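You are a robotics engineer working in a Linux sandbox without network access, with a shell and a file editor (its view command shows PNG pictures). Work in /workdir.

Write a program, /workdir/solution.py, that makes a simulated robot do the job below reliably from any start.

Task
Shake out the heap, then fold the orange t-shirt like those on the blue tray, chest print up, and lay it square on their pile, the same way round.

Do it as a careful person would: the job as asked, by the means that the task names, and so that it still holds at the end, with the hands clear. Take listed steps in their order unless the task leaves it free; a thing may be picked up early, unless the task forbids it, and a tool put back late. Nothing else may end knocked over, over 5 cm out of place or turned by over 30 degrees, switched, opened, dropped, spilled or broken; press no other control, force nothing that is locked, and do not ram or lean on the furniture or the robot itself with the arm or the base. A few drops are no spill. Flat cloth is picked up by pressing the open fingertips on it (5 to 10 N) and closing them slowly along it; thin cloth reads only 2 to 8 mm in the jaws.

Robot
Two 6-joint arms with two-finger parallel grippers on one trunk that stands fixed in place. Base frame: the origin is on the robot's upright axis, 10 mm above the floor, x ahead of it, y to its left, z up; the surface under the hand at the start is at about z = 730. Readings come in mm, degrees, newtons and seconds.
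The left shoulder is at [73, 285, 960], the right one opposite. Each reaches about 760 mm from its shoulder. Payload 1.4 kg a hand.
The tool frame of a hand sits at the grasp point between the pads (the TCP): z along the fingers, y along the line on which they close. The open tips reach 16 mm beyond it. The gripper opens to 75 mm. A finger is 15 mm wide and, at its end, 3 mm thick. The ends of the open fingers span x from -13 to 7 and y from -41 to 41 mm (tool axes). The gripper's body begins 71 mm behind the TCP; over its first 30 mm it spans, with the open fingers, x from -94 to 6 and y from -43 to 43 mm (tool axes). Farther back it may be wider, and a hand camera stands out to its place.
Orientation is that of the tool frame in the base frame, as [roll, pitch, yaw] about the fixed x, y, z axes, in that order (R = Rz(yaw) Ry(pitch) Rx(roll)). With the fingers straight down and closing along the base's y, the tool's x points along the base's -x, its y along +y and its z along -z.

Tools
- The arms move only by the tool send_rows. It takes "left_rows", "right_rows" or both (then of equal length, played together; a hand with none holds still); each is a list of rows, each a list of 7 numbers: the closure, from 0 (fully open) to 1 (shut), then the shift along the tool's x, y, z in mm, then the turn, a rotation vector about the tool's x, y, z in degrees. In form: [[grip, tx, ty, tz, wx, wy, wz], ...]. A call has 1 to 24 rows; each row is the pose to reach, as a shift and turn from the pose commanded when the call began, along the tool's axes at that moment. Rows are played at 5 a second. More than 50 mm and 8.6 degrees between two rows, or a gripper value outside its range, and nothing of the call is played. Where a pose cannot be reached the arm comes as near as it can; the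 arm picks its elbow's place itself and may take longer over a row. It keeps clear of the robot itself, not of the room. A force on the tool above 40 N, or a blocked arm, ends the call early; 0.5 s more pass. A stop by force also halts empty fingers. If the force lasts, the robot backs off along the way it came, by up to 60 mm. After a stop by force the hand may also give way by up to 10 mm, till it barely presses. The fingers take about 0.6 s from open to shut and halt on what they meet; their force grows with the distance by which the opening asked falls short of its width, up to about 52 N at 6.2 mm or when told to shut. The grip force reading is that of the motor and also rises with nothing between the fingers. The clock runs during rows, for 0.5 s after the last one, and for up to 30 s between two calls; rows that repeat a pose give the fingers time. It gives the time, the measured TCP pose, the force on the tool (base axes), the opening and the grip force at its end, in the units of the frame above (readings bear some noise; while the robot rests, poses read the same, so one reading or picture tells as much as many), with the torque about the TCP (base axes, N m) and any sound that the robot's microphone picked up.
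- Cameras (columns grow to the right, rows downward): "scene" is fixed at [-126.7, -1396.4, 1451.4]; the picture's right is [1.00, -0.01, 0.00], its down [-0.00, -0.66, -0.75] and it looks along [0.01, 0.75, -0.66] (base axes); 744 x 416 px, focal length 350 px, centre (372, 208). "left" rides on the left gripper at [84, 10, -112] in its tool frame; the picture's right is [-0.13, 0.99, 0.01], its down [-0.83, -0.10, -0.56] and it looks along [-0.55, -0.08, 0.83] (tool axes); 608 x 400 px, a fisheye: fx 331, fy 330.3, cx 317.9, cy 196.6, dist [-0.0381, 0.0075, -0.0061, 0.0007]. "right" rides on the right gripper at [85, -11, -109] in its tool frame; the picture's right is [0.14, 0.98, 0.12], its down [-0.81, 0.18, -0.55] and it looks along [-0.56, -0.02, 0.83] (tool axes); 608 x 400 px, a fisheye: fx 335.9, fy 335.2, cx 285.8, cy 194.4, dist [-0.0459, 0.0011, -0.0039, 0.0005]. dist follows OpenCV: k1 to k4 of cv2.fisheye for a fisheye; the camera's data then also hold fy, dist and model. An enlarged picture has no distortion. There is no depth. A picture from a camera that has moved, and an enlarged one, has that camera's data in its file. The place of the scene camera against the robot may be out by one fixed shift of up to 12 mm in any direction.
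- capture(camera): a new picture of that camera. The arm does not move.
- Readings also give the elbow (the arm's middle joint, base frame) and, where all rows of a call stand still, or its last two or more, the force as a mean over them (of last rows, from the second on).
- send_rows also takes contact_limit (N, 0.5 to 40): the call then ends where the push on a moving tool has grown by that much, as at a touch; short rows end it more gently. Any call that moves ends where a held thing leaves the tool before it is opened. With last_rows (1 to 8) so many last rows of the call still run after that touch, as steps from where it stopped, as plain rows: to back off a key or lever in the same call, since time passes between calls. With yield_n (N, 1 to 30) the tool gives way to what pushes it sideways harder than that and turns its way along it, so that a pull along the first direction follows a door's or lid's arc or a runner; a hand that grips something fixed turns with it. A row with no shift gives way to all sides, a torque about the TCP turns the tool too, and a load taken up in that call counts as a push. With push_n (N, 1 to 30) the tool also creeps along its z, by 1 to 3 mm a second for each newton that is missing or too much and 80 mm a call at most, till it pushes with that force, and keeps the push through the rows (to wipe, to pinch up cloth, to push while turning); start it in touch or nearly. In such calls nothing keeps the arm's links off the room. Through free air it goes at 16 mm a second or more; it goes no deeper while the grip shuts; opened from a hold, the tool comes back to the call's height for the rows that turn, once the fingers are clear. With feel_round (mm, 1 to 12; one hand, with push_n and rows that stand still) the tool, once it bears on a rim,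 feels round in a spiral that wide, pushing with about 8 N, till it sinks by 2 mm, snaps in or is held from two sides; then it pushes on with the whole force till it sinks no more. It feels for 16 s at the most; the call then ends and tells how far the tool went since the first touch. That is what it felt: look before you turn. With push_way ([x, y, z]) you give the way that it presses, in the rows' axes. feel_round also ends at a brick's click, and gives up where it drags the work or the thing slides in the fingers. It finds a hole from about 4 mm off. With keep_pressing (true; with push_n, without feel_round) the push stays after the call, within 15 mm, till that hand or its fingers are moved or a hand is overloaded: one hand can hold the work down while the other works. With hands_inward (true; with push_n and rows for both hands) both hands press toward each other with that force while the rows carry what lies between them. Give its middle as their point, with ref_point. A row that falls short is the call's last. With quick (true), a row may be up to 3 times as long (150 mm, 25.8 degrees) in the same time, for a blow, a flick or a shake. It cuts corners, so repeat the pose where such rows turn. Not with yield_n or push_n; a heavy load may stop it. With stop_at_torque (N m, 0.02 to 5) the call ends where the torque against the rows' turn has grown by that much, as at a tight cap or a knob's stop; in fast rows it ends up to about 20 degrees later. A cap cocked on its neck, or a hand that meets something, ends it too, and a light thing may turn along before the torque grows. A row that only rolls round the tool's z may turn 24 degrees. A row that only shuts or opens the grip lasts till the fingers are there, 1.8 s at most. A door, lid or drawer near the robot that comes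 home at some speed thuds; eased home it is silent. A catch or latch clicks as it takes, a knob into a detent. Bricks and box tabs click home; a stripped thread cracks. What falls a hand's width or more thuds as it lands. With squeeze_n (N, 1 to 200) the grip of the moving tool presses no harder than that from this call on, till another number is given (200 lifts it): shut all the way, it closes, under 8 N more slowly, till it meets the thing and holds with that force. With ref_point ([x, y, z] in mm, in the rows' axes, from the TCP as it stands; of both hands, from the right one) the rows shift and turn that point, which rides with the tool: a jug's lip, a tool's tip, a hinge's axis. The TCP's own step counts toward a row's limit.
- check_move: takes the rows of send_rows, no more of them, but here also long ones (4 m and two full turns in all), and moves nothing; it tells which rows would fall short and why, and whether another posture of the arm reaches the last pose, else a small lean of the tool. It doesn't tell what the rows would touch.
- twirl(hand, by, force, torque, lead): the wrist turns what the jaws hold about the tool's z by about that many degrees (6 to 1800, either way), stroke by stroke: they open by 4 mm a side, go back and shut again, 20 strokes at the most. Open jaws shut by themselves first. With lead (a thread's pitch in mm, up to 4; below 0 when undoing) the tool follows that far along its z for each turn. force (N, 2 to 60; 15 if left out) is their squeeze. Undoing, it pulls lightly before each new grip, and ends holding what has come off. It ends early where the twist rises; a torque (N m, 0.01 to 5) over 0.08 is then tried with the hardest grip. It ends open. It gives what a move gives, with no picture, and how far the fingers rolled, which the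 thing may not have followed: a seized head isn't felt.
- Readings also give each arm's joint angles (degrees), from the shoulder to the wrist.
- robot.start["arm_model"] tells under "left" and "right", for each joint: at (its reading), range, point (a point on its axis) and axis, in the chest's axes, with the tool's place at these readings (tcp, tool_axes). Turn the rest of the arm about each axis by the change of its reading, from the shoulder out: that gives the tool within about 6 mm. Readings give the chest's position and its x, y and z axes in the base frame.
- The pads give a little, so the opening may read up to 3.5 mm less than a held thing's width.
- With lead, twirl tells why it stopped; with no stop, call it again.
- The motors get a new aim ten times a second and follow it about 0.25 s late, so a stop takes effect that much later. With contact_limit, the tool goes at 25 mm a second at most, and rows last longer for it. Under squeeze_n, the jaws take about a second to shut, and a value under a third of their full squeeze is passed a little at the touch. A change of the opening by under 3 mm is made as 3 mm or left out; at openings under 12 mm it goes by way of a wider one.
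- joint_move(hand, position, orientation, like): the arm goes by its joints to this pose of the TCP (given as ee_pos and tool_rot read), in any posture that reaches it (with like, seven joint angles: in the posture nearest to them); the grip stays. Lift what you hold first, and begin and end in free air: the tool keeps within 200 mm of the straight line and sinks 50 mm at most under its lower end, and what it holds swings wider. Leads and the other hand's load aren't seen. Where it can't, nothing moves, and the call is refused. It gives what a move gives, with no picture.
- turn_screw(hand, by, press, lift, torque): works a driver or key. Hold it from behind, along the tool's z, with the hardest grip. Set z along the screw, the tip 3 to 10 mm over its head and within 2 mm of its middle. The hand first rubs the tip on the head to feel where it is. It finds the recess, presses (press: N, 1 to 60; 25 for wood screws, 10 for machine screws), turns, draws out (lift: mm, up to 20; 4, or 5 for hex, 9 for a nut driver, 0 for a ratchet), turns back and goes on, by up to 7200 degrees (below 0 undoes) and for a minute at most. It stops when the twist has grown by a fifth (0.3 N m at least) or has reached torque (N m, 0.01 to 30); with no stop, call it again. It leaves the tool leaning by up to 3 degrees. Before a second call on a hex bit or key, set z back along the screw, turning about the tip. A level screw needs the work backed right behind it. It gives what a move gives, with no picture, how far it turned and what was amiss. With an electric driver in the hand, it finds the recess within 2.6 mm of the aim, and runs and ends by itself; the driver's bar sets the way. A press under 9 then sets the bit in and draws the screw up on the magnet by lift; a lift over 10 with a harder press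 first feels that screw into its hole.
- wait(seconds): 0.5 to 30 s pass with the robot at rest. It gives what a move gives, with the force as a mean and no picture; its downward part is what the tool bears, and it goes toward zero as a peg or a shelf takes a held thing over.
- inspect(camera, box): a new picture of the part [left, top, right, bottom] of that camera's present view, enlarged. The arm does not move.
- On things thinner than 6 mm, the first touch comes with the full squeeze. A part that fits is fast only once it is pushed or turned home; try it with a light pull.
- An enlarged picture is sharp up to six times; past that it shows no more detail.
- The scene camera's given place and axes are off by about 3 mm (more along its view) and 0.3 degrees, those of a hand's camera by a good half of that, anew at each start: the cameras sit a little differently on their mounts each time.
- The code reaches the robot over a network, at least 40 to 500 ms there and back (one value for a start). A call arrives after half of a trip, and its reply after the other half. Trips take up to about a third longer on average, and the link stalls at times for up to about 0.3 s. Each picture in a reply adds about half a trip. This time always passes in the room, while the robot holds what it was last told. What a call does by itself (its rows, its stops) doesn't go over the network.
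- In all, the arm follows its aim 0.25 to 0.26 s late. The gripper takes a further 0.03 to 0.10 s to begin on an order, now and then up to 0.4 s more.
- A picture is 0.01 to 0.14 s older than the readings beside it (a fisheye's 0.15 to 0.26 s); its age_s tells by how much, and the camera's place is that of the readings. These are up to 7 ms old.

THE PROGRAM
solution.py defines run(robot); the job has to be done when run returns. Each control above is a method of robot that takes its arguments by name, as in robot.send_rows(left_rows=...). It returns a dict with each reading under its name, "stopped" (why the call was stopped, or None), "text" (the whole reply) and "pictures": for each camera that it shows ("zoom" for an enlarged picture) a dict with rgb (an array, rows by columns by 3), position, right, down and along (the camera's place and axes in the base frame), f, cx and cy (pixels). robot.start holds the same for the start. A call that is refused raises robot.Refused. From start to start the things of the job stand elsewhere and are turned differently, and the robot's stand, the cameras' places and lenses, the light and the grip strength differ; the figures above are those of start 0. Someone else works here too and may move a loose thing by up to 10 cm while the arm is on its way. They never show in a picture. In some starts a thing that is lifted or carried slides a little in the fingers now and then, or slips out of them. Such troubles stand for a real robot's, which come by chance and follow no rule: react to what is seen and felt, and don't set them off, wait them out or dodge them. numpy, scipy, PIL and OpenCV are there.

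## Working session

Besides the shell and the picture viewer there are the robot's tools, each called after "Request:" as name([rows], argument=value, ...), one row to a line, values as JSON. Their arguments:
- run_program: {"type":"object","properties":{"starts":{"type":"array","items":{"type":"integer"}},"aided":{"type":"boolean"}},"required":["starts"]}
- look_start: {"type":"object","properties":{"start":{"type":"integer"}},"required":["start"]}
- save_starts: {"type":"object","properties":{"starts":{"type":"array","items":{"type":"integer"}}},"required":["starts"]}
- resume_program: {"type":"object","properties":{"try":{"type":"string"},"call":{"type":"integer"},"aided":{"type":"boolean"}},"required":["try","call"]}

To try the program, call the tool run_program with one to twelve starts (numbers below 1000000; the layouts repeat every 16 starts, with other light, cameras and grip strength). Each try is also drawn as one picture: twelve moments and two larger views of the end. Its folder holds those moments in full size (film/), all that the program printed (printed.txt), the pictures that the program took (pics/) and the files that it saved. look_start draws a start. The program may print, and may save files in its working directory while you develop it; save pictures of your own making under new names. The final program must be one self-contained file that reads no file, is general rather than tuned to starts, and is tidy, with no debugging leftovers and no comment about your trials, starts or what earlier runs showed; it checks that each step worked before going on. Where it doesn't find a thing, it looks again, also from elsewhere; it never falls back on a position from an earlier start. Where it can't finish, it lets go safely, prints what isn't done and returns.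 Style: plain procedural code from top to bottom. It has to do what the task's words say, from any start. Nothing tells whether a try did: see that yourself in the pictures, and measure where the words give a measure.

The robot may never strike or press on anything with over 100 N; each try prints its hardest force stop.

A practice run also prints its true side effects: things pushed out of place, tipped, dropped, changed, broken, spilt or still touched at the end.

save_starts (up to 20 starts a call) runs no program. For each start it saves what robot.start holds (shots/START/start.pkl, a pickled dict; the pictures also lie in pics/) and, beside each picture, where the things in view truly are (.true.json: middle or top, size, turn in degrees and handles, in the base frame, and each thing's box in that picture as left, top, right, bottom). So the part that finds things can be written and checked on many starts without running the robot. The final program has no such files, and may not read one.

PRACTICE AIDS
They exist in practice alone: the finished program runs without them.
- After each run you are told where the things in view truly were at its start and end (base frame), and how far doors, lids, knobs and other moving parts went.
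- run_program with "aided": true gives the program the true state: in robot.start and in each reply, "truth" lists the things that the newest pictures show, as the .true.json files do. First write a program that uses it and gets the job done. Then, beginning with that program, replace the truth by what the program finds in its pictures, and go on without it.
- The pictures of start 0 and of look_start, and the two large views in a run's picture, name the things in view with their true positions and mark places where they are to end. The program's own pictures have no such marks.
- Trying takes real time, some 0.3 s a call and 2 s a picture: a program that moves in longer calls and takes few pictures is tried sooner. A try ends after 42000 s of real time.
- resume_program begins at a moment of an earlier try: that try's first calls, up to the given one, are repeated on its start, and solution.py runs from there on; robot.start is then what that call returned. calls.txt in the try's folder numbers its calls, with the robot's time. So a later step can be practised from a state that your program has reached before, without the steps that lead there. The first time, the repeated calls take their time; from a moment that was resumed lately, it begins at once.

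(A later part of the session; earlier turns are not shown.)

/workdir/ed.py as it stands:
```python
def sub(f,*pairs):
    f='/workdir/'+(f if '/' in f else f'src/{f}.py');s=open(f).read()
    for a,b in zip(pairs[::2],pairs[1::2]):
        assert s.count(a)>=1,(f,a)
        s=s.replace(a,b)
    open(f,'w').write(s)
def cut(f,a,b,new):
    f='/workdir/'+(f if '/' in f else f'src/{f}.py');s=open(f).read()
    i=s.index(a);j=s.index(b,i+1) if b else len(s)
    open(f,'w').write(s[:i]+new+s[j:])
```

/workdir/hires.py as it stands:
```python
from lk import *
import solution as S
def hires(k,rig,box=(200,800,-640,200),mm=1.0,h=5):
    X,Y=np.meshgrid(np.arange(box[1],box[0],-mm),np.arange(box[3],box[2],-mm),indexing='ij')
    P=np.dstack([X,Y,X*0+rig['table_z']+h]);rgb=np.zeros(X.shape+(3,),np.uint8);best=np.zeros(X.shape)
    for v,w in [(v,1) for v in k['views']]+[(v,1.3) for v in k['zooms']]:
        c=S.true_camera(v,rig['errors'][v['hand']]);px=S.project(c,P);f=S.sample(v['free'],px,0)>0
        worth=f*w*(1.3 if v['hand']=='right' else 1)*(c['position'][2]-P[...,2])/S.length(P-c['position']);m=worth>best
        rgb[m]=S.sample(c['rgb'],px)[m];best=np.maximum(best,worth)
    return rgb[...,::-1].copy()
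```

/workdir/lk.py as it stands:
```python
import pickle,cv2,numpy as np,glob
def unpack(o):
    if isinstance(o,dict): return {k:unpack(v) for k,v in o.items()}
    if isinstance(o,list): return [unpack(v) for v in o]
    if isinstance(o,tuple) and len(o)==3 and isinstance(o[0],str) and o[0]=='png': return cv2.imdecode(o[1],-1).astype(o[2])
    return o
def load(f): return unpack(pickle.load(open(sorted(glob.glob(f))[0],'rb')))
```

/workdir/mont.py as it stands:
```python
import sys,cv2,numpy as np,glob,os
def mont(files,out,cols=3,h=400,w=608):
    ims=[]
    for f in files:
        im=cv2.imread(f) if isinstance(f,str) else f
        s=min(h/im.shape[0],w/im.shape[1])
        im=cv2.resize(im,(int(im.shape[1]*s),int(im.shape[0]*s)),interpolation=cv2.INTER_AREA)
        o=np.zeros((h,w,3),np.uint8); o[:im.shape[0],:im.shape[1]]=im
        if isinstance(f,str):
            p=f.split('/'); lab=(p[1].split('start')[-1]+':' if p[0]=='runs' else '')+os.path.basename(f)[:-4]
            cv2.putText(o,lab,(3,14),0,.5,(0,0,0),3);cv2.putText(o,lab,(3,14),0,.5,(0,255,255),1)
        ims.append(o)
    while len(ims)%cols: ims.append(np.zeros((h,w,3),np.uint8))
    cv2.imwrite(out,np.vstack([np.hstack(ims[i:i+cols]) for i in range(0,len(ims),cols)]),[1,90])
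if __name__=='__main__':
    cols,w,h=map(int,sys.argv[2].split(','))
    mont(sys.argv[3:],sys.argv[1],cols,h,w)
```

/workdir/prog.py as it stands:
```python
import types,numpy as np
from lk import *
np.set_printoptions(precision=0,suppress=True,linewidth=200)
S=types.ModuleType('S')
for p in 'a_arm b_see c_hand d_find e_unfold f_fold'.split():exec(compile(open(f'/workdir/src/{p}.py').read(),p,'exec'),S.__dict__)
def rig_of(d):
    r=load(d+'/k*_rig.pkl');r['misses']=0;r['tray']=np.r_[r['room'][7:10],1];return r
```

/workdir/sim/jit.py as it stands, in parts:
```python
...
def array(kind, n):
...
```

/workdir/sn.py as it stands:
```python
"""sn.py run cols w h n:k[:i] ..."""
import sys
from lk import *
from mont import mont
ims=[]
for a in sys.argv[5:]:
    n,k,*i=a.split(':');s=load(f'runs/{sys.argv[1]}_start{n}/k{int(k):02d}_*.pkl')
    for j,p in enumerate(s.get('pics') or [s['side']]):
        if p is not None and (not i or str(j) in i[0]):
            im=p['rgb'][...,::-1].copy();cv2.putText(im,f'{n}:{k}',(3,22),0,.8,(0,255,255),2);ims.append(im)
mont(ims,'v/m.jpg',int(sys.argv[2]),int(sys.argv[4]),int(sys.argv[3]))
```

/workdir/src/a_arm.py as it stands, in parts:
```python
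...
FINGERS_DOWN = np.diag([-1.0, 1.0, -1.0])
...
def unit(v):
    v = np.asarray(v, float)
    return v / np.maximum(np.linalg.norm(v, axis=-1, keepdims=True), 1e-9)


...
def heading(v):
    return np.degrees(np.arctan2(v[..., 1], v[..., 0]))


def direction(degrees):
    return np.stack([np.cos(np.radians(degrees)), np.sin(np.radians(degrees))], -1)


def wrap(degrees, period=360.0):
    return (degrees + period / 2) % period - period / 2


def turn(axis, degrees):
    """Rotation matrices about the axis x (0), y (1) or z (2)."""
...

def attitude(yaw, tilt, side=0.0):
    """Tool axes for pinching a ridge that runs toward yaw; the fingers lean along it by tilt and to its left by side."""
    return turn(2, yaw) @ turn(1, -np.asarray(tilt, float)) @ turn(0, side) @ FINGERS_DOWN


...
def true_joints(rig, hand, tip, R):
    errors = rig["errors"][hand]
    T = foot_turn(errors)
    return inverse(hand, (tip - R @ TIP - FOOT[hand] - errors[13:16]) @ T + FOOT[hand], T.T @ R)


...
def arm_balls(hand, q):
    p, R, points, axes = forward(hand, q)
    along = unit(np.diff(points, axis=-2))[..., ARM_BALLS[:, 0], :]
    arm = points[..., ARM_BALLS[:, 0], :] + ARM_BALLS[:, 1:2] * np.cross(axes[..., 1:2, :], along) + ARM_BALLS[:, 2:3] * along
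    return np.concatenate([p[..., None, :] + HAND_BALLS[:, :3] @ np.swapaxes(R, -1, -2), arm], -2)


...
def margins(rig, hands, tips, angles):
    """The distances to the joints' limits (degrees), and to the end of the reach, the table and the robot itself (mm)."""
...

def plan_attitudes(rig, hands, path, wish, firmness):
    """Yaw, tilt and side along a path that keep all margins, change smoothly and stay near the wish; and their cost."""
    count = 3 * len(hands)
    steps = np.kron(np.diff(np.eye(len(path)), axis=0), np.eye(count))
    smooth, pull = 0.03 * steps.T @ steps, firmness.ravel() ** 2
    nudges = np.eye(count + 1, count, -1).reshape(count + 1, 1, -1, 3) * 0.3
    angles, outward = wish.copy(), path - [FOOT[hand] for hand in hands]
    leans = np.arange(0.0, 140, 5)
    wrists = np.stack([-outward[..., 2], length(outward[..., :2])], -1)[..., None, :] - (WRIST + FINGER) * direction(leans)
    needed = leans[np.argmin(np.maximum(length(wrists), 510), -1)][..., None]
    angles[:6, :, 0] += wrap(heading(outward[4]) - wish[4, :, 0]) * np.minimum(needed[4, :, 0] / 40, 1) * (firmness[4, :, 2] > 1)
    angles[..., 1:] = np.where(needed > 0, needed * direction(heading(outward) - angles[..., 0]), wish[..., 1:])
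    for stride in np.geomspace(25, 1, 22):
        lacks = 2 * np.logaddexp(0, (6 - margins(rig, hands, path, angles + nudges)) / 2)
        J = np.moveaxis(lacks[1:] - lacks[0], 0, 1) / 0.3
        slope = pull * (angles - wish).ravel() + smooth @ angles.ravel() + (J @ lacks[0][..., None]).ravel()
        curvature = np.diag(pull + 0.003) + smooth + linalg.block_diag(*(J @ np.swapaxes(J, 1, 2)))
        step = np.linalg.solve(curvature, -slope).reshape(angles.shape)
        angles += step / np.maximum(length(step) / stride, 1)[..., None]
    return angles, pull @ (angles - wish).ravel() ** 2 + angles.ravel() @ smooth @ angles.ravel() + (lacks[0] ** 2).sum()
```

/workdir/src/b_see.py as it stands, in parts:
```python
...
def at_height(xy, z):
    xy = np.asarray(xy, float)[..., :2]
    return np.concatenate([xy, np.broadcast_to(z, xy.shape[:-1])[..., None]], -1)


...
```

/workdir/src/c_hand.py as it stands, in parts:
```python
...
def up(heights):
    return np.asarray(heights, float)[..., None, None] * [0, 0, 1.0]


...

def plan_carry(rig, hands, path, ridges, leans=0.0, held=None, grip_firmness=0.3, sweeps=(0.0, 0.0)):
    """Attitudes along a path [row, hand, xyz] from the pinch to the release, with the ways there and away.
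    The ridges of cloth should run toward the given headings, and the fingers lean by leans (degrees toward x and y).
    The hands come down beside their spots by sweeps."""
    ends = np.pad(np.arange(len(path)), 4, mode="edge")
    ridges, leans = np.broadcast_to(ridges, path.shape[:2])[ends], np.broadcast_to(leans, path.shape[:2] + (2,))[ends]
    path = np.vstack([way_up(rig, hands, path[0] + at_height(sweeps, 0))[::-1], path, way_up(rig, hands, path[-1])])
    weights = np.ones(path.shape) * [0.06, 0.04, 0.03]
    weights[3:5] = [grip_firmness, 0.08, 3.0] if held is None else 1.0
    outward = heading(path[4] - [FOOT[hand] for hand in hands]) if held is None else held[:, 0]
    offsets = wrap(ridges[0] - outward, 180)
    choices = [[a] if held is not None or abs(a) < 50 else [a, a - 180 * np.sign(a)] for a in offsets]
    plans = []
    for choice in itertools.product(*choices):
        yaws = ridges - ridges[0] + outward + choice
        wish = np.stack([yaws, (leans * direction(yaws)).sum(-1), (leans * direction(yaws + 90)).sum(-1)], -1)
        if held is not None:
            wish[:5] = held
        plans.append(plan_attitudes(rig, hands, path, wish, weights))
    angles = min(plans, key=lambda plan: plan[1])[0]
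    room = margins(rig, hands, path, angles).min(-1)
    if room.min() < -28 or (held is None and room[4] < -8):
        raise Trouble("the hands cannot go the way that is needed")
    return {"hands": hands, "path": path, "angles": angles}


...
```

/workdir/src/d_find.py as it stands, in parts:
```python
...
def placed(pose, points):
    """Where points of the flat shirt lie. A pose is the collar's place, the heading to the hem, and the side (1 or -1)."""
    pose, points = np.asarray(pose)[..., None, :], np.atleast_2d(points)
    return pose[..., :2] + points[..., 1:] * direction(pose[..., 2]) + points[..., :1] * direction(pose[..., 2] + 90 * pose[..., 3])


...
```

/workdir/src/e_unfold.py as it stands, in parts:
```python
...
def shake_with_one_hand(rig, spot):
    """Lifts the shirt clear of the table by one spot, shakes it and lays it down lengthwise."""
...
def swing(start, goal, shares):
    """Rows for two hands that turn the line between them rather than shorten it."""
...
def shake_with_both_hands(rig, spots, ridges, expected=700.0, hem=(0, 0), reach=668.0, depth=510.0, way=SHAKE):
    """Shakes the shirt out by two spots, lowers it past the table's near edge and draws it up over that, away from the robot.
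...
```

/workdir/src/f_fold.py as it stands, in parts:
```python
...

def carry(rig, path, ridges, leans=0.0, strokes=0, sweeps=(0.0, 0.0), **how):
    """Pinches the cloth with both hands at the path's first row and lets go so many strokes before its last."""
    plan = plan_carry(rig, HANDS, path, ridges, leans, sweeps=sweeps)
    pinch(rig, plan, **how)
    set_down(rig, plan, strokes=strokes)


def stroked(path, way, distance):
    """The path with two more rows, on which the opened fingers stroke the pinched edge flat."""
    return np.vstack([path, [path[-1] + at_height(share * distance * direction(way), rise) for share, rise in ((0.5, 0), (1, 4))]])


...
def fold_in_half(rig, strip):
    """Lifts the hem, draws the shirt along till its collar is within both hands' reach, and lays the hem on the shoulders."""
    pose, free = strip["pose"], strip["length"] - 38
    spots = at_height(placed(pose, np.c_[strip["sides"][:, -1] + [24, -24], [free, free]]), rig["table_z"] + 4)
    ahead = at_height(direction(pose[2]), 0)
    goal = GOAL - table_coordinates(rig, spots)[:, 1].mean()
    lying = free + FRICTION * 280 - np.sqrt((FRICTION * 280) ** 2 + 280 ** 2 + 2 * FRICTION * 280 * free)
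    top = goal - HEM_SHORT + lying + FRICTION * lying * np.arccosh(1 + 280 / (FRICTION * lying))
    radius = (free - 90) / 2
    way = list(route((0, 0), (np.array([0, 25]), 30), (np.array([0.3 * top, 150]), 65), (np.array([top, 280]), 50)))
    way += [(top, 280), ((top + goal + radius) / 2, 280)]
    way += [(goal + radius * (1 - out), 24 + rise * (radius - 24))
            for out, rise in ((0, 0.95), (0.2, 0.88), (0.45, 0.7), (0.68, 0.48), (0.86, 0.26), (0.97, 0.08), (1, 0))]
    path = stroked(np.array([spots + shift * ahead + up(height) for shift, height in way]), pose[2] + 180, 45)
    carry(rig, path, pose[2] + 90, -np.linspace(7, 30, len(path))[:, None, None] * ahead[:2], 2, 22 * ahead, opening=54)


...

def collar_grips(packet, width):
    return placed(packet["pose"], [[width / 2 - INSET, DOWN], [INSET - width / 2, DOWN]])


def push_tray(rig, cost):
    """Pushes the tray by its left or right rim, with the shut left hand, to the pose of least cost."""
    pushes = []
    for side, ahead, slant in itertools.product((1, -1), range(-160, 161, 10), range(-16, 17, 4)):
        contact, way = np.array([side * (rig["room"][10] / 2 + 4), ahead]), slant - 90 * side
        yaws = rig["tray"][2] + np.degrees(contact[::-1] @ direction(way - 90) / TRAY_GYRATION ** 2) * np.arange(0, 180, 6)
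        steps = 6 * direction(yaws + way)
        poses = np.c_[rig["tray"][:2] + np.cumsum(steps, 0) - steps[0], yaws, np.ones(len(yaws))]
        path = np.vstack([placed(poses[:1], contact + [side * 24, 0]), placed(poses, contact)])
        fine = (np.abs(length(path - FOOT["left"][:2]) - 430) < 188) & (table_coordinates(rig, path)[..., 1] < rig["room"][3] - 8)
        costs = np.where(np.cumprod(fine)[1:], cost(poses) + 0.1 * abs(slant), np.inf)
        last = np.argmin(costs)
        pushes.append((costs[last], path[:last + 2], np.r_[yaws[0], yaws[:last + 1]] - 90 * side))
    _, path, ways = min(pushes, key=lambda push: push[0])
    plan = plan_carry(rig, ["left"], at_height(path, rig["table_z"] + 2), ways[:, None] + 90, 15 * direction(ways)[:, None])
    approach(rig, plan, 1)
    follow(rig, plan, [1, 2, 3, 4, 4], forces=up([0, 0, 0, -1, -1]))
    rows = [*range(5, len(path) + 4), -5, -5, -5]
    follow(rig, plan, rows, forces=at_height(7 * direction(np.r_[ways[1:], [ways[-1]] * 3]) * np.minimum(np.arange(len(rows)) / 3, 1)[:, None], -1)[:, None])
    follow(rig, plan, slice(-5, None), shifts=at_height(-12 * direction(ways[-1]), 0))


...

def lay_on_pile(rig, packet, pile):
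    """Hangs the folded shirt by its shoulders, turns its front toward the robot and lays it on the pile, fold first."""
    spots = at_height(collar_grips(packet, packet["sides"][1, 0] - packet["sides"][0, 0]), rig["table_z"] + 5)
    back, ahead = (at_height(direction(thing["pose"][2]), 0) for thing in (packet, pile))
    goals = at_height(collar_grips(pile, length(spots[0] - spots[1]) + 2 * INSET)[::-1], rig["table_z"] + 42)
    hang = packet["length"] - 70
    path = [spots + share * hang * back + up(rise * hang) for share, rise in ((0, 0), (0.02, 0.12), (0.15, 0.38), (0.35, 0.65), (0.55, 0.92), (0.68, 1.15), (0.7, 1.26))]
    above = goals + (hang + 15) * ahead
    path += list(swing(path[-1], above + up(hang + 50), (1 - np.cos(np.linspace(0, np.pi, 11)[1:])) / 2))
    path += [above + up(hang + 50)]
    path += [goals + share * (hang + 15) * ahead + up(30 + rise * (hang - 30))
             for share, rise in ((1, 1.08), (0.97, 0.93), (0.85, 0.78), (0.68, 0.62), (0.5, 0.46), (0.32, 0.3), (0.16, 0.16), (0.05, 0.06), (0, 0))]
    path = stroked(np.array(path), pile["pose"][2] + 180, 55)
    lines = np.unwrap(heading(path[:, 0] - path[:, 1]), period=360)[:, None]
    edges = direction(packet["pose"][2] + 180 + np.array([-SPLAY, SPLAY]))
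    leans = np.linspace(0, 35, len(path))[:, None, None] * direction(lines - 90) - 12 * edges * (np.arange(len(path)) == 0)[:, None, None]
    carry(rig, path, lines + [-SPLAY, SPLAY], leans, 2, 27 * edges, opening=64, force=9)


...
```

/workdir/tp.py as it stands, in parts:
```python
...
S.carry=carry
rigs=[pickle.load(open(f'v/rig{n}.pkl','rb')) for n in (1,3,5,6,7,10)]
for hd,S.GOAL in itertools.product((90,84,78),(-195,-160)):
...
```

```bash
cd /workdir; export OMP_NUM_THREADS=1; python sn.py 018 3 600 420 4:5 4:6 4:7 4:8 4:9; cp v/m.jpg v/m1.jpg; BOX="(250,750,0,560)" H=45 python vw.py 018 4 2 0.8 4 10; cp v/m.jpg v/m2.jpg
```

```text
(no output)
```

View /workdir/v/m1.jpg

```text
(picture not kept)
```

View /workdir/v/m2.jpg

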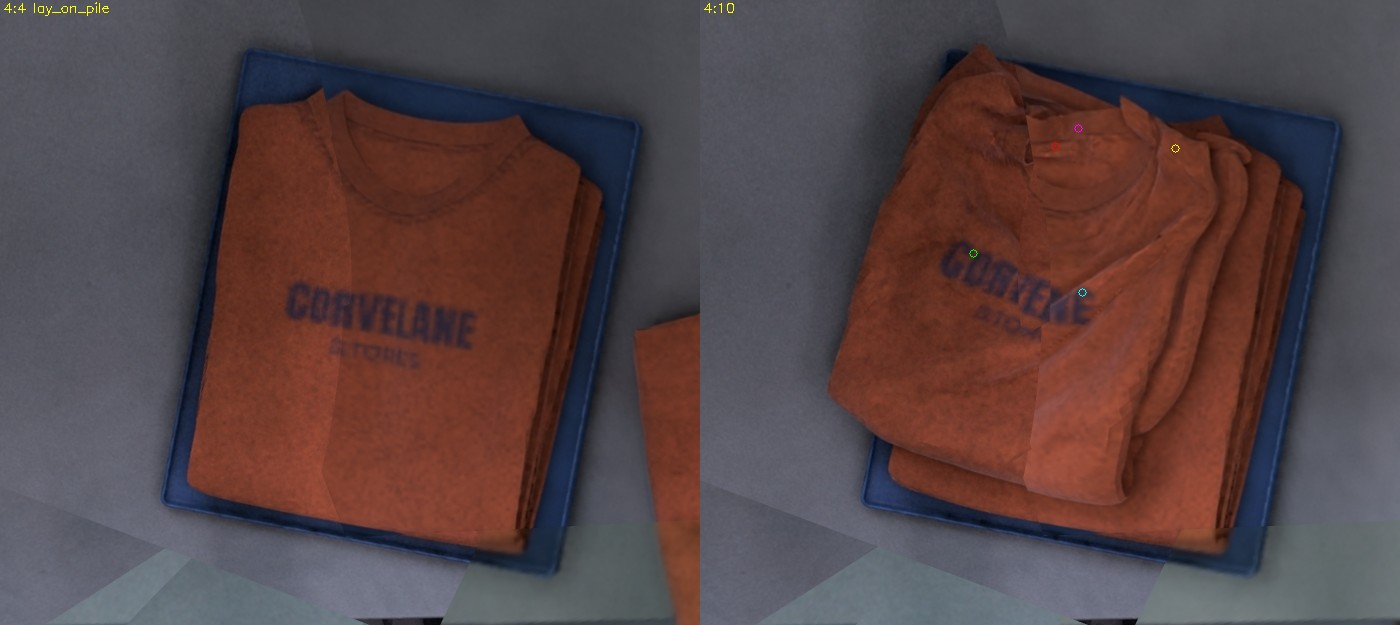

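```bash
cd /workdir; export OMP_NUM_THREADS=1; cat > e1.py <<'E'
from ed import *
sub('a_arm','turn(2, yaw) @ turn(1, -np.asarray(tilt, float)) @ turn(0, side) @ FINGERS_DOWN','turn(2, yaw) @ turn(0, side) @ turn(1, -tilt) @ FINGERS_DOWN',
 'def attitude(yaw, tilt, side=0.0)','def attitude(yaw, tilt, side)',
 'def plan_attitudes(rig, hands, path, wish, firmness):','def plan_attitudes(rig, hands, path, wish, firmness, stiffness):',
 '''    smooth, pull = 0.03 * steps.T @ steps, firmness.ravel() ** 2
''','''    twists = np.kron(np.eye(len(path))[5:-4] - np.eye(len(path))[4], np.diag([stiffness, stiffness, 0] * len(hands)))
    smooth, pull = 0.03 * steps.T @ steps, np.diag(firmness.ravel() ** 2) + twists.T @ twists
''','slope = pull * (angles','slope = pull @ (angles','np.diag(pull + 0.003) + smooth','pull + 0.003 * np.eye(len(pull)) + smooth',
 '''    return angles, pull @ (angles - wish).ravel() ** 2 + angles''','''    off = (angles - wish).ravel()
    return angles, off @ pull @ off + angles''')
sub('c_hand','sweeps=(0.0, 0.0)):','sweeps=(0.0, 0.0), stiffness=0.0):','wish, weights))','wish, weights, stiffness))')
E
PYTHONPATH=/workdir python e1.py
cat > tc.py <<'E'
from prog import *
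import pickle
from scipy.spatial.transform import Rotation as Ro
O=types.ModuleType('O')
for p in 'a_arm b_see c_hand d_find e_unfold f_fold'.split():exec(compile(open(f'/workdir/old/src_ctx6/{p}.py').read(),p,'exec'),O.__dict__)
def plans(M,rig,f):
    got=[];orig=M.plan_carry
    def pc(*a,**k):
        p=orig(*a,**k);got.append(p);return p
    M.plan_carry=pc
    M.pinch=M.set_down=M.follow=lambda *a,**k:None
    M.fingertips=lambda rig,h:np.array([0,300. if h=='left' else -300,0])
    try:f(M)
    except M.Trouble:print('X',end='')
    M.plan_carry=orig
    return got
for n in (2,5,7,10):
    rig=pickle.load(open(f'v/rig{n}.pkl','rb'));rig['tray']=np.r_[rig['room'][7:10],1]
    for name,f in dict(one=lambda M:M.shake_with_one_hand(rig,np.array([450.,-200])),one2=lambda M:M.shake_with_one_hand(rig,np.array([300.,-500])),
        two=lambda M:M.shake_with_both_hands(rig,np.array([[350.,50],[350,-520]]),90.,580,(0,1),700),
        two2=lambda M:M.shake_with_both_hands(rig,np.array([[600.,50],[350,-520]]),np.array([50.,230]),700),
        far=lambda M:M.shake_with_both_hands(rig,np.array([[400,-520],[400.,70]]),90.,598,(0,1),725,478.,M.BRING)).items():
        out=[]
        for a,b in zip(plans(O,rig,f),plans(S,rig,f)):
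            A,B=O.attitude(*np.moveaxis(a['angles'],-1,0)),S.attitude(*np.moveaxis(b['angles'],-1,0))
            d=np.degrees(Ro.from_matrix((np.swapaxes(A,-1,-2)@B).reshape(-1,3,3)).magnitude())
            st=lambda A:np.degrees(Ro.from_matrix((np.swapaxes(A[:-1],-1,-2)@A[1:]).reshape(-1,3,3)).magnitude()).max()
            out.append(np.array([d.max(),d.mean(),O.margins(rig,a['hands'],a['path'],a['angles']).min(),S.margins(rig,b['hands'],b['path'],b['angles']).min(),st(A),st(B)]))
        print(n,name,*out)
E
python tc.py
```

```text
2 one [27. 10. -1.  6. 29. 19.]
2 one2 [25.  9.  6.  7. 21. 18.]
2 two [50. 16.  8.  9. 13. 12.] [57. 19.  7.  8. 10. 11.]
2 two2 [19.  6.  7.  7. 12. 15.] [13.  7.  4.  6.  8.  7.]
2 far [14.  7.  9.  9. 12. 12.] [11.  6.  7.  7. 11. 10.]
5 one [46. 15. -7.  6. 23. 22.]
5 one2 [46. 14. -7.  7. 23. 20.]
5 two [19.  9.  9.  9. 12. 12.] [26. 12.  7.  8. 10. 10.]
5 two2 [23.  7.  7.  7. 11. 14.] [17.  6.  5.  7.  8.  6.]
5 far [16.  6.  9.  8. 12. 11.] [13.  5.  7.  7. 10. 10.]
7 one [17.  7.  6. -3. 23. 22.]
7 one2 [ 19.   7.   8. -21.  19.  19.]
7 two [19.  9.  8.  9. 12. 12.] [45. 15. -5.  8. 13.  9.]
7 two2 [22.  7.  8.  8. 12. 16.] [16.  6.  8.  8.  8.  6.]
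7 far [14.  6.  9.  8. 11. 12.] [12.  5.  9.  9.  8.  6.]
10 one [40. 14. -7.  8. 31. 20.]
10 one2 [26. 10.  7.  7. 20. 18.]
10 two [60. 20.  8.  9. 14. 12.] [64. 23.  7.  7.  9. 10.]
10 two2 [24.  8.  8.  8. 13. 17.] [18. 10.  7.  8.  8.  6.]
10 far [20.  8.  9.  9. 12. 12.] [17.  8.  8.  9.  8.  7.]
```

```bash
cd /workdir; export OMP_NUM_THREADS=1; cat > e1.py <<'E'
from ed import *
sub('f_fold','strokes=0, sweeps=(0.0, 0.0), **how','strokes=0, sweeps=(0.0, 0.0), stiffness=0.0, **how','leans, sweeps=sweeps)','leans, sweeps=sweeps, stiffness=stiffness)',
 'strip["sides"][:, -1] + [24, -24]','strip["sides"][::-1, -1] + [-24, 24]','2, 22 * ahead, opening=54','2, 22 * ahead, 0.1, opening=54')
cut('f_fold','def collar_grips','def push_tray','''def fold_grips(packet, span):
    """Two spots just inside a folded shirt's lower edge."""
    return placed(packet["pose"], np.c_[[span / 2, -span / 2], [packet["length"] - BITE] * 2])


''')
cut('f_fold','def lay_on_pile',None,'''def lay_on_pile(rig, packet, pile):
    """Hangs the folded shirt by its fold, turns its front away from the robot and lays it on the pile, collar first."""
    span, hang = packet["width"] - 2 * INSET, packet["length"] - BITE
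    spots, goals = at_height(fold_grips(packet, span), rig["table_z"] + 5), at_height(fold_grips(pile, -span), rig["table_z"] + 60)
    back, home = (at_height(direction(thing["pose"][2]), 0) for thing in (packet, pile))
    path = [spots - share * hang * back + up(rise * hang) for share, rise in ((0, 0), (0, 0.1), (0.05, 0.35), (0.15, 0.6), (0.25, 0.85), (0.3, 1.05), (0.28, 1.2))]
    start = goals - (hang - DROOP) * home + up(hang + 10)
    path += list(swing(path[-1], start, (1 - np.cos(np.linspace(0, np.pi, 11)[1:])) / 2)) + [start]
    path += [goals - share * (hang - DROOP) * home + up(rise * (hang - 30))
             for share, rise in ((0.97, 1.03), (0.82, 0.9), (0.64, 0.76), (0.48, 0.6), (0.33, 0.44), (0.2, 0.29), (0.1, 0.16), (0.03, 0.06), (0, 0))]
    path = stroked(np.array(path), pile["pose"][2], 45)
    lines = np.unwrap(heading(path[:, 0] - path[:, 1]), period=360)[:, None]
    leans = np.interp(np.arange(len(path)), [0, 6, 16, 19, 26], [12, 20, LEAN, LEAN, 45])[:, None, None] * direction(lines - 90)
    carry(rig, path, lines, leans, 2, 27 * back, 0.25, opening=60, force=9)


INSET, BITE, DROOP, LEAN = 28, 36, 25, 70
''')
E
PYTHONPATH=/workdir python e1.py
cat > tp.py <<'E'
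from prog import *
import pickle,itertools,sys
def carry(rig,path,ridges,leans,n,sweeps,st,**k):
    global P
    try:
        P=p=S.plan_carry(rig,S.HANDS,path,ridges,leans,sweeps=sweeps,stiffness=st);m=S.margins(rig,S.HANDS,p['path'],p['angles'])
        R=S.attitude(*np.moveaxis(p['angles'],-1,0))[4:-6];d=S.unit(p['path'][:,0]-p['path'][:,1])[4:-6]
        r=np.einsum('khij,ki->khj',R,d);tw=np.degrees(np.arccos(np.clip((r*r[0]).sum(-1),-1,1)))
        res.append([m[:,:80].min(),5*m[:,80:].min(),*S.wrap(p['angles'][4,:,0]-np.broadcast_to(ridges,path.shape[:2])[0],180),*tw.max(0),*tw[-1],*p['angles'][4,:,1],*p['angles'][-7,:,2]])
    except S.Trouble as e:
        v=e.__traceback__.tb_next.tb_frame.f_locals;P=v;m=S.margins(rig,S.HANDS,v['path'],v['angles']);res.append([m.min(),*np.unravel_index(m.argmin(),m.shape)]+[99]*9)
S.carry=carry
def rg(n):
    rig=pickle.load(open(f'v/rig{n}.pkl','rb'));rig['tray']=np.r_[rig['room'][7:10],1];return rig
def show(rig):
    m=S.margins(rig,S.HANDS,P['path'],P['angles'])
    for k in range(len(m)):print(k,P['path'][k].ravel(),P['angles'][k].ravel(),[(int(i),int(m[k,i])) for i in np.flatnonzero(m[k]<8)])
if __name__=='__main__':
  rig=rg(4)
  for x,hd,S.GOAL in itertools.product((420,470),(80,90,100),(-260,-300,-340)):
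    res=[];c=np.array([x,-260])-330*S.direction(hd)
    strip=dict(pose=np.r_[c,hd,1],length=662,sides=np.array([[-131.]*9,[131.]*9]))
    S.fold_in_half(rig,strip);print(x,hd,S.GOAL,np.array(res[0]))
E
python tp.py
```

```text
420 80 -260 [  7.  27.   0.   6.   9.   8.   9.   8.  29.  35. -38.   4.]
420 80 -300 [  8.  27.   0.   7.  12.   8.  12.   8.  28.  35. -36.   5.]
420 80 -340 [  7.  27.   0.   7.  14.   8.  14.   8.  28.  35. -40.   2.]
420 90 -260 [  6.   5.   7.  13.   4.  11.   4.   7.  13.  24. -35.   2.]
420 90 -300 [  6.   6.   7.  13.   4.  10.   4.   7.  13.  24. -37.  -0.]
420 90 -340 [  6.   6.   7.  13.   5.   9.   5.   6.  13.  24. -45.  -6.]
420 100 -260 [ 5. 15. 11. 10. 18. 11.  8.  4. 22. 19. 35. -3.]
420 100 -300 [ 5. 16. 11. 11. 14. 10.  9.  4. 22. 19. 38. -5.]
420 100 -340 [  6.  16.  11.  11.  12.   9.  10.   4.  22.  20.  47. -11.]
470 80 -260 [  6.  23.  -1.  10.   6.  10.   6.  10.  36.  44. -31.   2.]
470 80 -300 [  6.  24.  -1.  10.   6.  10.   6.  10.  36.  44. -32.  -0.]
470 80 -340 [  7.  24.  -1.  10.   5.   9.   5.   9.  36.  44. -37.  -4.]
470 90 -260 [  7.  25.   0.   5.   4.   7.   4.   7.  31.  36. -36.   1.]
470 90 -300 [  7.  26.   0.   5.   4.   7.   4.   7.  31.  36. -37.  -1.]
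470 90 -340 [  7.  26.   0.   5.   4.   6.   4.   6.  31.  36. -45.  -6.]
470 100 -260 [  8.  37.   3.  -0.  10.  10.   2.   4. -12.  29.  38.  -4.]
470 100 -300 [  8.  37.   2.   0.   8.   9.   2.   4. -11.  30.  42.  -7.]
470 100 -340 [  7.  36.   2.   0.   6.   8.   3.   4. -10.  30.  54. -10.]
```

```bash
cd /workdir; export OMP_NUM_THREADS=1; cat > t1.py <<'E'
import tp
from tp import *
rig=rg(4);tp.res=[];S.GOAL=-330;hd=86
c=np.array([450,-260])-330*S.direction(hd)
strip=dict(pose=np.r_[c,hd,1],length=662,sides=np.array([[-131.]*9,[131.]*9]))
S.fold_in_half(rig,strip);show(rig);print(np.array(tp.res[-1]))
P=tp.P;b=S.arm_balls('left',S.true_joints(rig,'left',P['path'][-6,0],S.attitude(*P['angles'][-6,0])));print(np.c_[b,S.BALL_RADII][7:])
pk=dict(pose=np.r_[c+(S.GOAL-92-c[1])*S.direction(hd),hd,1],length=338,width=266)
pile=dict(pose=np.r_[S.placed([515,238,-8,1],[0,171])[0],172,1],length=342)
S.lay_on_pile(rig,pk,pile);show(rig);print(np.array(tp.res[-1]))
E
python t1.py
```

```text
0 [373.  57. 904. 557.  33. 904.] [ -4.  33. -13.   9.  34.   5.] []
1 [368.  61. 844. 572.  43. 844.] [ -4.  33. -12.   7.  35.   3.] []
2 [365.  63. 789. 579.  48. 789.] [ -4.  34. -10.   5.  37.  -1.] []
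3 [365.  63. 754. 579.  48. 754.] [-4. 35. -7.  2. 40. -7.] [(40, 7), (80, 7), (95, 6)]
4 [364.  41. 734. 577.  26. 734.] [-3. 30. -7.  1. 36. -7.] [(81, 7), (82, 6), (95, 5)]
5 [364.  41. 759. 577.  26. 759.] [ -3.  31. -11.   3.  34.   1.] [(82, 7)]
6 [364.  51. 821. 578.  36. 821.] [ -3.  29. -14.   2.  34.   8.] []
7 [365.  62. 884. 579.  47. 884.] [ -3.  28. -16.   2.  34.  15.] []
8 [366.  78. 927. 580.  63. 927.] [ -3.  27. -18.   1.  36.  22.] []
9 [368.  94. 970. 581.  79. 970.] [ -3.  27. -19.   0.  38.  29.] []
10 [ 369.  110. 1014.  582.   95. 1014.] [ -3.  27. -21.  -0.  41.  35.] []
11 [ 369.  110. 1014.  582.   95. 1014.] [ -3.  27. -23.  -0.  41.  35.] []
12 [ 363.   33. 1014.  577.   18. 1014.] [ -3.  26. -25.   0.  37.  27.] []
13 [358. -44. 988. 571. -59. 988.] [ -3.  26. -26.   0.  34.  21.] []
14 [ 354.  -97.  971.  568. -112.  971.] [ -3.  26. -28.   0.  32.  15.] []
15 [ 349. -164.  928.  563. -179.  928.] [ -3.  26. -30.   1.  32.  10.] []
16 [ 345. -225.  874.  559. -240.  874.] [ -3.  26. -33.   1.  31.   6.] []
17 [ 342. -273.  821.  555. -288.  821.] [ -3.  26. -35.   1.  31.   2.] []
18 [ 340. -302.  777.  553. -317.  777.] [ -3.  26. -37.   1.  30.  -0.] []
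19 [ 339. -310.  758.  553. -325.  758.] [ -3.  26. -39.   1.  30.  -3.] []
20 [ 338. -333.  758.  551. -348.  758.] [ -3.  25. -42.   1.  28.  -5.] []
21 [ 336. -355.  762.  550. -370.  762.] [ -3.  23. -44.   1.  26.  -6.] []
22 [ 336. -355.  782.  550. -370.  782.] [ -3.  21. -46.   1.  23.  -7.] []
23 [ 336. -355.  817.  550. -370.  817.] [ -3.  18. -47.   0.  21.  -8.] []
24 [ 332. -346.  872.  547. -370.  872.] [ -3.  16. -48.   0.  20.  -9.] []
25 [ 324. -327.  932.  543. -369.  932.] [ -4.  15. -49.  -0.  21.  -9.] []
[  8.  27.   1.   5.   4.   7.   4.   7.  30.  36. -39.  -3.]
[[  83.  252.  985.   59.]
 [ 125.  161. 1009.   48.]
 [ 159.   88. 1031.   58.]
 [ 192.   18. 1077.   87.]
 [ 217.  -35. 1050.   44.]
 [ 235.  -74. 1006.   39.]
 [ 260. -128.  966.   45.]
 [ 275. -159.  940.   51.]
 [ 315. -244.  945.   40.]]
0 [ 353.  -82.  905.  553. -107.  905.] [-6. 30. -4. -1. 19. 24.] []
1 [ 356.  -85.  845.  562. -103.  845.] [-5. 31. -1. -1. 18. 22.] []
2 [ 357.  -87.  790.  566. -102.  790.] [-5. 32.  5. -1. 16. 18.] [(82, 7)]
3 [ 357.  -87.  755.  566. -102.  755.] [-4. 32. 12. -2. 16. 12.] [(82, 6), (94, 6)]
4 [ 355. -114.  735.  564. -128.  735.] [ 1. 26. 12.  4. 14. 12.] [(82, 5), (93, 6), (94, 3)]
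5 [ 355. -114.  765.  564. -128.  765.] [ 1. 26.  0.  3. 14. 22.] []
6 [ 354. -129.  840.  563. -144.  840.] [  1.  25. -10.   3.  15.  31.] []
7 [ 352. -159.  916.  561. -174.  916.] [  1.  25. -19.   2.  15.  40.] [(95, 7)]
8 [ 350. -189.  991.  559. -204.  991.] [  1.  25. -26.   1.  16.  49.] []
9 [ 349. -204. 1052.  558. -219. 1052.] [  1.  26. -33.  -2.  18.  58.] [(40, 7)]
10 [ 349. -198. 1097.  559. -213. 1097.] [  0.  26. -39.  -4.  18.  65.] [(40, 7)]
11 [ 354. -184. 1097.  563. -207. 1097.] [ -3.  27. -37.  -5.  17.  67.] [(40, 7)]
12 [ 371. -141. 1097.  575. -189. 1097.] [ -9.  28. -32.  -9.  15.  66.] []
13 [ 399.  -77. 1098.  592. -160. 1098.] [-19.  31. -24. -18.  14.  66.] []
14 [ 439.    3. 1099.  608. -122. 1099.] [-31.  35.  -8. -30.  14.  66.] []
15 [ 489.   88. 1099.  621.  -75. 1099.] [-46.  32.  12. -44.  14.  68.] []
16 [ 542.  167. 1100.  629.  -24. 1100.] [-60.  28.  24. -58.  14.  70.] []
17 [ 593.  234. 1101.  635.   28. 1101.] [-72.  26.  32. -70.  14.  72.] []
18 [ 635.  283. 1101.  638.   73. 1101.] [-82.  25.  39. -80.  13.  75.] []
19 [ 661.  312. 1102.  640.  103. 1102.] [-89.  25.  45. -87.  13.  79.] []
20 [ 670.  322. 1102.  641.  114. 1102.] [-92.  25.  48. -89.  12.  82.] []
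21 [ 670.  322. 1102.  641.  114. 1102.] [-93.  25.  49. -90.  13.  83.] []
22 [ 662.  323. 1070.  633.  115. 1070.] [-93.  25.  49. -90.  13.  83.] []
23 [ 621.  329. 1034.  592.  121. 1034.] [-93.  25.  49. -91.  13.  84.] []
24 [571. 336. 996. 542. 128. 996.] [-93.  25.  48. -91.  13.  84.] []
25 [528. 342. 953. 498. 134. 953.] [-93.  25.  47. -91.  13.  85.] []
26 [486. 348. 909. 457. 140. 909.] [-92.  25.  45. -90.  13.  86.] []
27 [451. 353. 868. 422. 145. 868.] [-91.  24.  43. -89.  12.  87.] []
28 [423. 357. 833. 394. 149. 833.] [-90.  23.  40. -88.  11.  88.] [(44, 7)]
29 [404. 360. 806. 375. 152. 806.] [-89.  22.  37. -76.  10.  81.] [(11, 7)]
30 [396. 361. 790. 367. 153. 790.] [-89.  22.  34. -67.   7.  69.] [(11, 7), (51, 6)]
31 [374. 364. 790. 344. 156. 790.] [-88.  21.  31. -61.   4.  58.] [(11, 7), (51, 5)]
32 [351. 367. 794. 322. 159. 794.] [-88.  19.  29. -59.   2.  52.] [(11, 7), (51, 4)]
33 [351. 367. 814. 322. 159. 814.] [-89.  15.  29. -59.  -4.  53.] []
34 [351. 367. 849. 322. 159. 849.] [-90.  12.  30. -60.  -7.  55.] []
35 [359. 369. 904. 320. 156. 904.] [-91.  10.  31. -61.  -9.  55.] []
36 [373. 372. 964. 316. 149. 964.] [-91.   9.  32. -62. -10.  55.] []
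[ 5. 16.  5.  8. 11. 35.  8. 35. 26. 14. 34. 69.]
```

```bash
cd /workdir; export OMP_NUM_THREADS=1; cat > e1.py <<'E'
from ed import *
cut('f_fold','def lay_on_pile',None,'''def lay_on_pile(rig, packet, pile):
    """Hangs the folded shirt by its fold, turns its front away from the robot and lays it on the pile, collar first."""
    span, hang = packet["width"] - 2 * INSET, packet["length"] - BITE
    spots, goals = at_height(fold_grips(packet, span), rig["table_z"] + 5), at_height(fold_grips(pile, -span), rig["table_z"] + 60)
    out = at_height((DROOP - hang) * direction(pile["pose"][2]), 0)
    aloft = at_height([420, -20] + np.outer([span / 2, -span / 2], direction(130)), rig["table_z"])
    path = swing(spots, aloft, [0, 0, 0.03, 0.15, 0.35, 0.6, 0.8, 1]) + up(np.array([0, 0.08, 0.28, 0.5, 0.7, 0.85, 0.95, 1]) * (hang + 75))
    path = [*path, *swing(path[-1], goals + out + up(hang), [0.15, 0.35, 0.55, 0.72, 0.86, 0.96, 1, 1])]
    path += [goals + share * out + up(rise * (hang - 30))
             for share, rise in ((0.97, 1.03), (0.82, 0.9), (0.64, 0.76), (0.48, 0.6), (0.33, 0.44), (0.2, 0.29), (0.1, 0.16), (0.03, 0.06), (0, 0))]
    path = stroked(np.array(path), pile["pose"][2], 45)
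    turns, tilts, sides = np.array([np.interp(range(len(path)), [0, 7, 14, 24], column) for column in FLIP.T]).reshape(2, 3, -1).transpose(1, 2, 0)
    ridges = np.unwrap(heading(path[:, 1] - path[:, 0]), period=360)[:, None] + turns
    leans = tilts[..., None] * direction(ridges) + sides[..., None] * direction(ridges + 90)
    carry(rig, path, ridges, leans, 2, 27 * direction(ridges[0] + 90), 0.2, opening=62, force=9)


INSET, BITE, DROOP = 30, 36, 25
FLIP = np.array([[0, 15, -12, -40, 0, -12], [0, 15, 15, 0, -35, 15], [0, 15, 65, 0, -35, 65], [12, 20, 40, 25, -12, 50]])
''')
E
PYTHONPATH=/workdir python e1.py; sed -i 's/^S.fold_in_half.*//; s/^P=tp.P.*//' t1.py; python t1.py
```

```text
0 [ 355.  -82.  905.  566. -114.  905.] [ -5.  31. -23. -41.  29.   3.] []
1 [ 358.  -85.  845.  576. -111.  845.] [ -5.  30. -21. -36.  33.  -0.] []
2 [ 359.  -87.  790.  581. -109.  790.] [ -5.  28. -17. -34.  36.  -5.] [(95, 6)]
3 [ 359.  -87.  755.  581. -109.  755.] [ -5.  27. -12. -30.  40. -12.] [(94, 7), (95, 4)]
4 [ 357. -114.  735.  562. -128.  735.] [ -2.  27. -12. -32.  27. -12.] [(94, 6), (95, 3)]
5 [ 357. -114.  765.  562. -128.  765.] [ -3.  29. -12. -29.  21.  -2.] [(82, 6)]
6 [ 356. -108.  840.  561. -128.  840.] [ -5.  31. -13. -26.  14.   9.] [(82, 5), (95, 7)]
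7 [ 353.  -86.  922.  555. -125.  922.] [-11.  29. -10. -24.  10.  19.] [(82, 7)]
8 [ 349.  -50.  997.  543. -121.  997.] [-19.  28.  -5. -28.   6.  27.] []
9 [ 348.   -6. 1052.  524. -114. 1052.] [-29.  27.   1. -33.   2.  33.] []
10 [ 350.   27. 1089.  506. -108. 1089.] [-39.  27.   7. -37.  -2.  37.] []
11 [ 354.   59. 1107.  486.  -99. 1107.] [-48.  27.  13. -41.  -7.  39.] []
12 [ 400.  102. 1104.  511.  -71. 1104.] [-56.  26.  19. -47.  -8.  42.] []
13 [ 462.  158. 1101.  543.  -31. 1101.] [-65.  26.  25. -56.  -9.  46.] []
14 [ 525.  211. 1098.  574.   11. 1098.] [-74.  26.  30. -65.  -9.  50.] []
15 [ 580.  254. 1096.  599.   49. 1096.] [-82.  26.  35. -72.  -9.  54.] []
16 [ 625.  288. 1094.  620.   82. 1094.] [-88.  26.  40. -79.  -9.  59.] []
17 [ 657.  311. 1092.  635.  106. 1092.] [-92.  26.  45. -83.  -9.  64.] []
18 [ 670.  320. 1092.  641.  116. 1092.] [-94.  26.  48. -85.  -9.  67.] []
19 [ 670.  320. 1092.  641.  116. 1092.] [-94.  27.  48. -84.  -7.  68.] []
20 [ 662.  321. 1070.  633.  117. 1070.] [-94.  27.  48. -82.  -4.  67.] []
21 [ 621.  327. 1034.  592.  123. 1034.] [-92.  28.  47. -79.  -2.  67.] []
22 [571. 334. 996. 543. 130. 996.] [-91.  28.  46. -77.   0.  67.] []
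23 [527. 340. 953. 499. 136. 953.] [-90.  29.  45. -74.   3.  67.] []
24 [486. 346. 909. 457. 142. 909.] [-89.  29.  43. -72.   5.  68.] []
25 [451. 351. 868. 422. 147. 868.] [-87.  29.  41. -69.   7.  68.] []
26 [423. 355. 833. 394. 151. 833.] [-85.  29.  39. -66.   8.  69.] []
27 [404. 358. 806. 375. 154. 806.] [-84.  29.  37. -63.  10.  68.] []
28 [396. 359. 790. 367. 155. 790.] [-83.  29.  35. -60.  11.  65.] []
29 [373. 362. 790. 345. 158. 790.] [-82.  29.  32. -58.   9.  61.] [(51, 7)]
30 [351. 365. 794. 322. 161. 794.] [-81.  27.  30. -56.   5.  57.] [(51, 7)]
31 [351. 365. 814. 322. 161. 814.] [-81.  25.  30. -57.   0.  59.] []
32 [351. 365. 849. 322. 161. 849.] [-82.  24.  31. -59.  -3.  59.] []
33 [358. 367. 904. 320. 158. 904.] [-82.  23.  31. -60.  -5.  60.] []
34 [373. 370. 964. 316. 151. 964.] [-82.  23.  32. -60.  -6.  60.] []
[ 7. 17.  2. 12. 12. 61. 12. 61. 27. 27. 35. 65.]
```

```bash
cd /workdir; export OMP_NUM_THREADS=1; cat > t2.py <<'E'
import tp
from tp import *
rig=rg(4);tp.res=[]
pile=dict(pose=np.r_[S.placed([515,238,-8,1],[0,171])[0],172,1],length=342)
for (hd,x),y,lt,sd in itertools.product(((74,470),(80,460),(86,440),(92,440)),(-120,-60),(0,-25),(-12,)):
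    pk=dict(pose=np.r_[np.array([x,y])-302*S.direction(hd),hd,1],length=338,width=266)
    S.FLIP[0,:3]=[lt,15-lt,sd]
    S.lay_on_pile(rig,pk,pile);a=tp.P['angles'];print(hd,x,y,lt,np.array(tp.res[-1][:2]),a[3].ravel(),a[4].ravel(),a[19].ravel(),a[28].ravel(),'psi',np.array([a[4,0,1]+a[4,0,0]-hd+90,-a[4,1,1]-a[4,1,0]+hd-90]))
E
python t2.py
```

```text
74 470 -120 0 [6. 9.] [-19.  43. -12. 139. -27.  12.] [-15.  28. -12. 134. -19.  11.] [-95.  27.  49.  95.  16. -77.] [-83.  30.  35. 115.  -5. -57.] psi [  29. -131.]
74 470 -120 -25 [ 6. 30.] [-41.  49. -12. 137. -31.  12.] [-41.  45. -12. 131. -22.  12.] [-96.  20.  48.  93.  13. -80.] [-86.  24.  34. 113.  -8. -58.] psi [  20. -126.]
74 470 -60 0 [5. 5.] [-16.  46. -12. 145. -39.  12.] [-12.  35. -12. 141. -28.  11.] [-92.  34.  50. 102.   7. -78.] [-79.  35.  35. 122. -13. -56.] psi [  39. -130.]
74 470 -60 -25 [ 5. 28.] [-40.  52. -12. 145. -40.  12.] [-40.  46. -12. 140. -30.  11.] [-95.  21.  48. 102.   6. -80.] [-85.  25.  34. 121. -15. -57.] psi [  22. -126.]
80 460 -120 0 [ 7. 10.] [-11.  51. -12. 141. -25.  12.] [ -7.  32. -12. 136. -18.  11.] [-93.  32.  50.  92.  16. -79.] [-80.  34.  35. 112.  -5. -57.] psi [  35. -128.]
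80 460 -120 -25 [ 7. 24.] [-36.  51. -12. 139. -27.  12.] [-35.  45. -12. 133. -18.  12.] [-96.  21.  48.  90.  17. -80.] [-86.  24.  34. 109.  -4. -58.] psi [  20. -126.]
80 460 -60 0 [ 5. 23.] [-10.  34. -12. -31.  48. -12.] [ -8.  28. -12. -32.  35. -11.] [-94.  27.  49. -78.   1.  69.] [-82.  30.  35. -54.  18.  62.] psi [ 30. -14.]
80 460 -60 -25 [ 5. 29.] [-35.  52. -12. 146. -38.  12.] [-35.  45. -12. 142. -28.  11.] [-96.  21.  48.  98.   8. -82.] [-86.  24.  34. 117. -13. -58.] psi [  21. -124.]
86 440 -120 0 [ 7. 19.] [ -4.  26. -12. -33.  36. -12.] [ -2.  25. -12. -35.  22. -12.] [-95.  25.  48. -87. -12.  67.] [-84.  28.  35. -63.   6.  66.] psi [26.  9.]
86 440 -120 -25 [ 7. 28.] [-30.  52. -12. 141. -19.  12.] [-29.  45. -12. 134. -12.  12.] [-96.  20.  48.  85.  23. -79.] [-86.  24.  34. 104.   2. -58.] psi [  20. -126.]
86 440 -60 0 [ 7. 14.] [ -5.  25. -12. -28.  42. -12.] [ -3.  25. -12. -29.  31. -11.] [-95.  25.  48. -81.  -3.  68.] [-84.  28.  35. -57.  14.  64.] psi [26. -5.]
86 440 -60 -25 [ 7. 23.] [-30.  52. -12. 148. -31.  12.] [-29.  45. -12. 143. -21.  11.] [-96.  21.  48.  93.  14. -81.] [-86.  24.  34. 112.  -8. -58.] psi [  20. -125.]
92 440 -120 0 [ 7. 22.] [  1.  25. -12. -27.  37. -12.] [  3.  25. -12. -29.  23. -12.] [-95.  25.  48. -87. -11.  67.] [-84.  28.  35. -63.   7.  66.] psi [26.  8.]
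92 440 -120 -25 [ 7. 25.] [-25.  53. -12. 144. -20.  12.] [-26.  44. -12. 138. -13.  12.] [-98.  20.  48.  84.  22. -81.] [-87.  23.  34. 103.   0. -59.] psi [  17. -123.]
92 440 -60 0 [7. 8.] [  0.  25. -12. -23.  40. -12.] [  3.  25. -12. -24.  30. -11.] [-95.  25.  49. -82.  -4.  68.] [-84.  28.  35. -58.  13.  64.] psi [26. -4.]
92 440 -60 -25 [ 6. 16.] [-26.  53. -12. 151. -31.  12.] [-26.  45. -12. 147. -21.  11.] [-99.  21.  49.  91.  14. -82.] [-87.  23.  34. 110.  -7. -58.] psi [  18. -124.]
```

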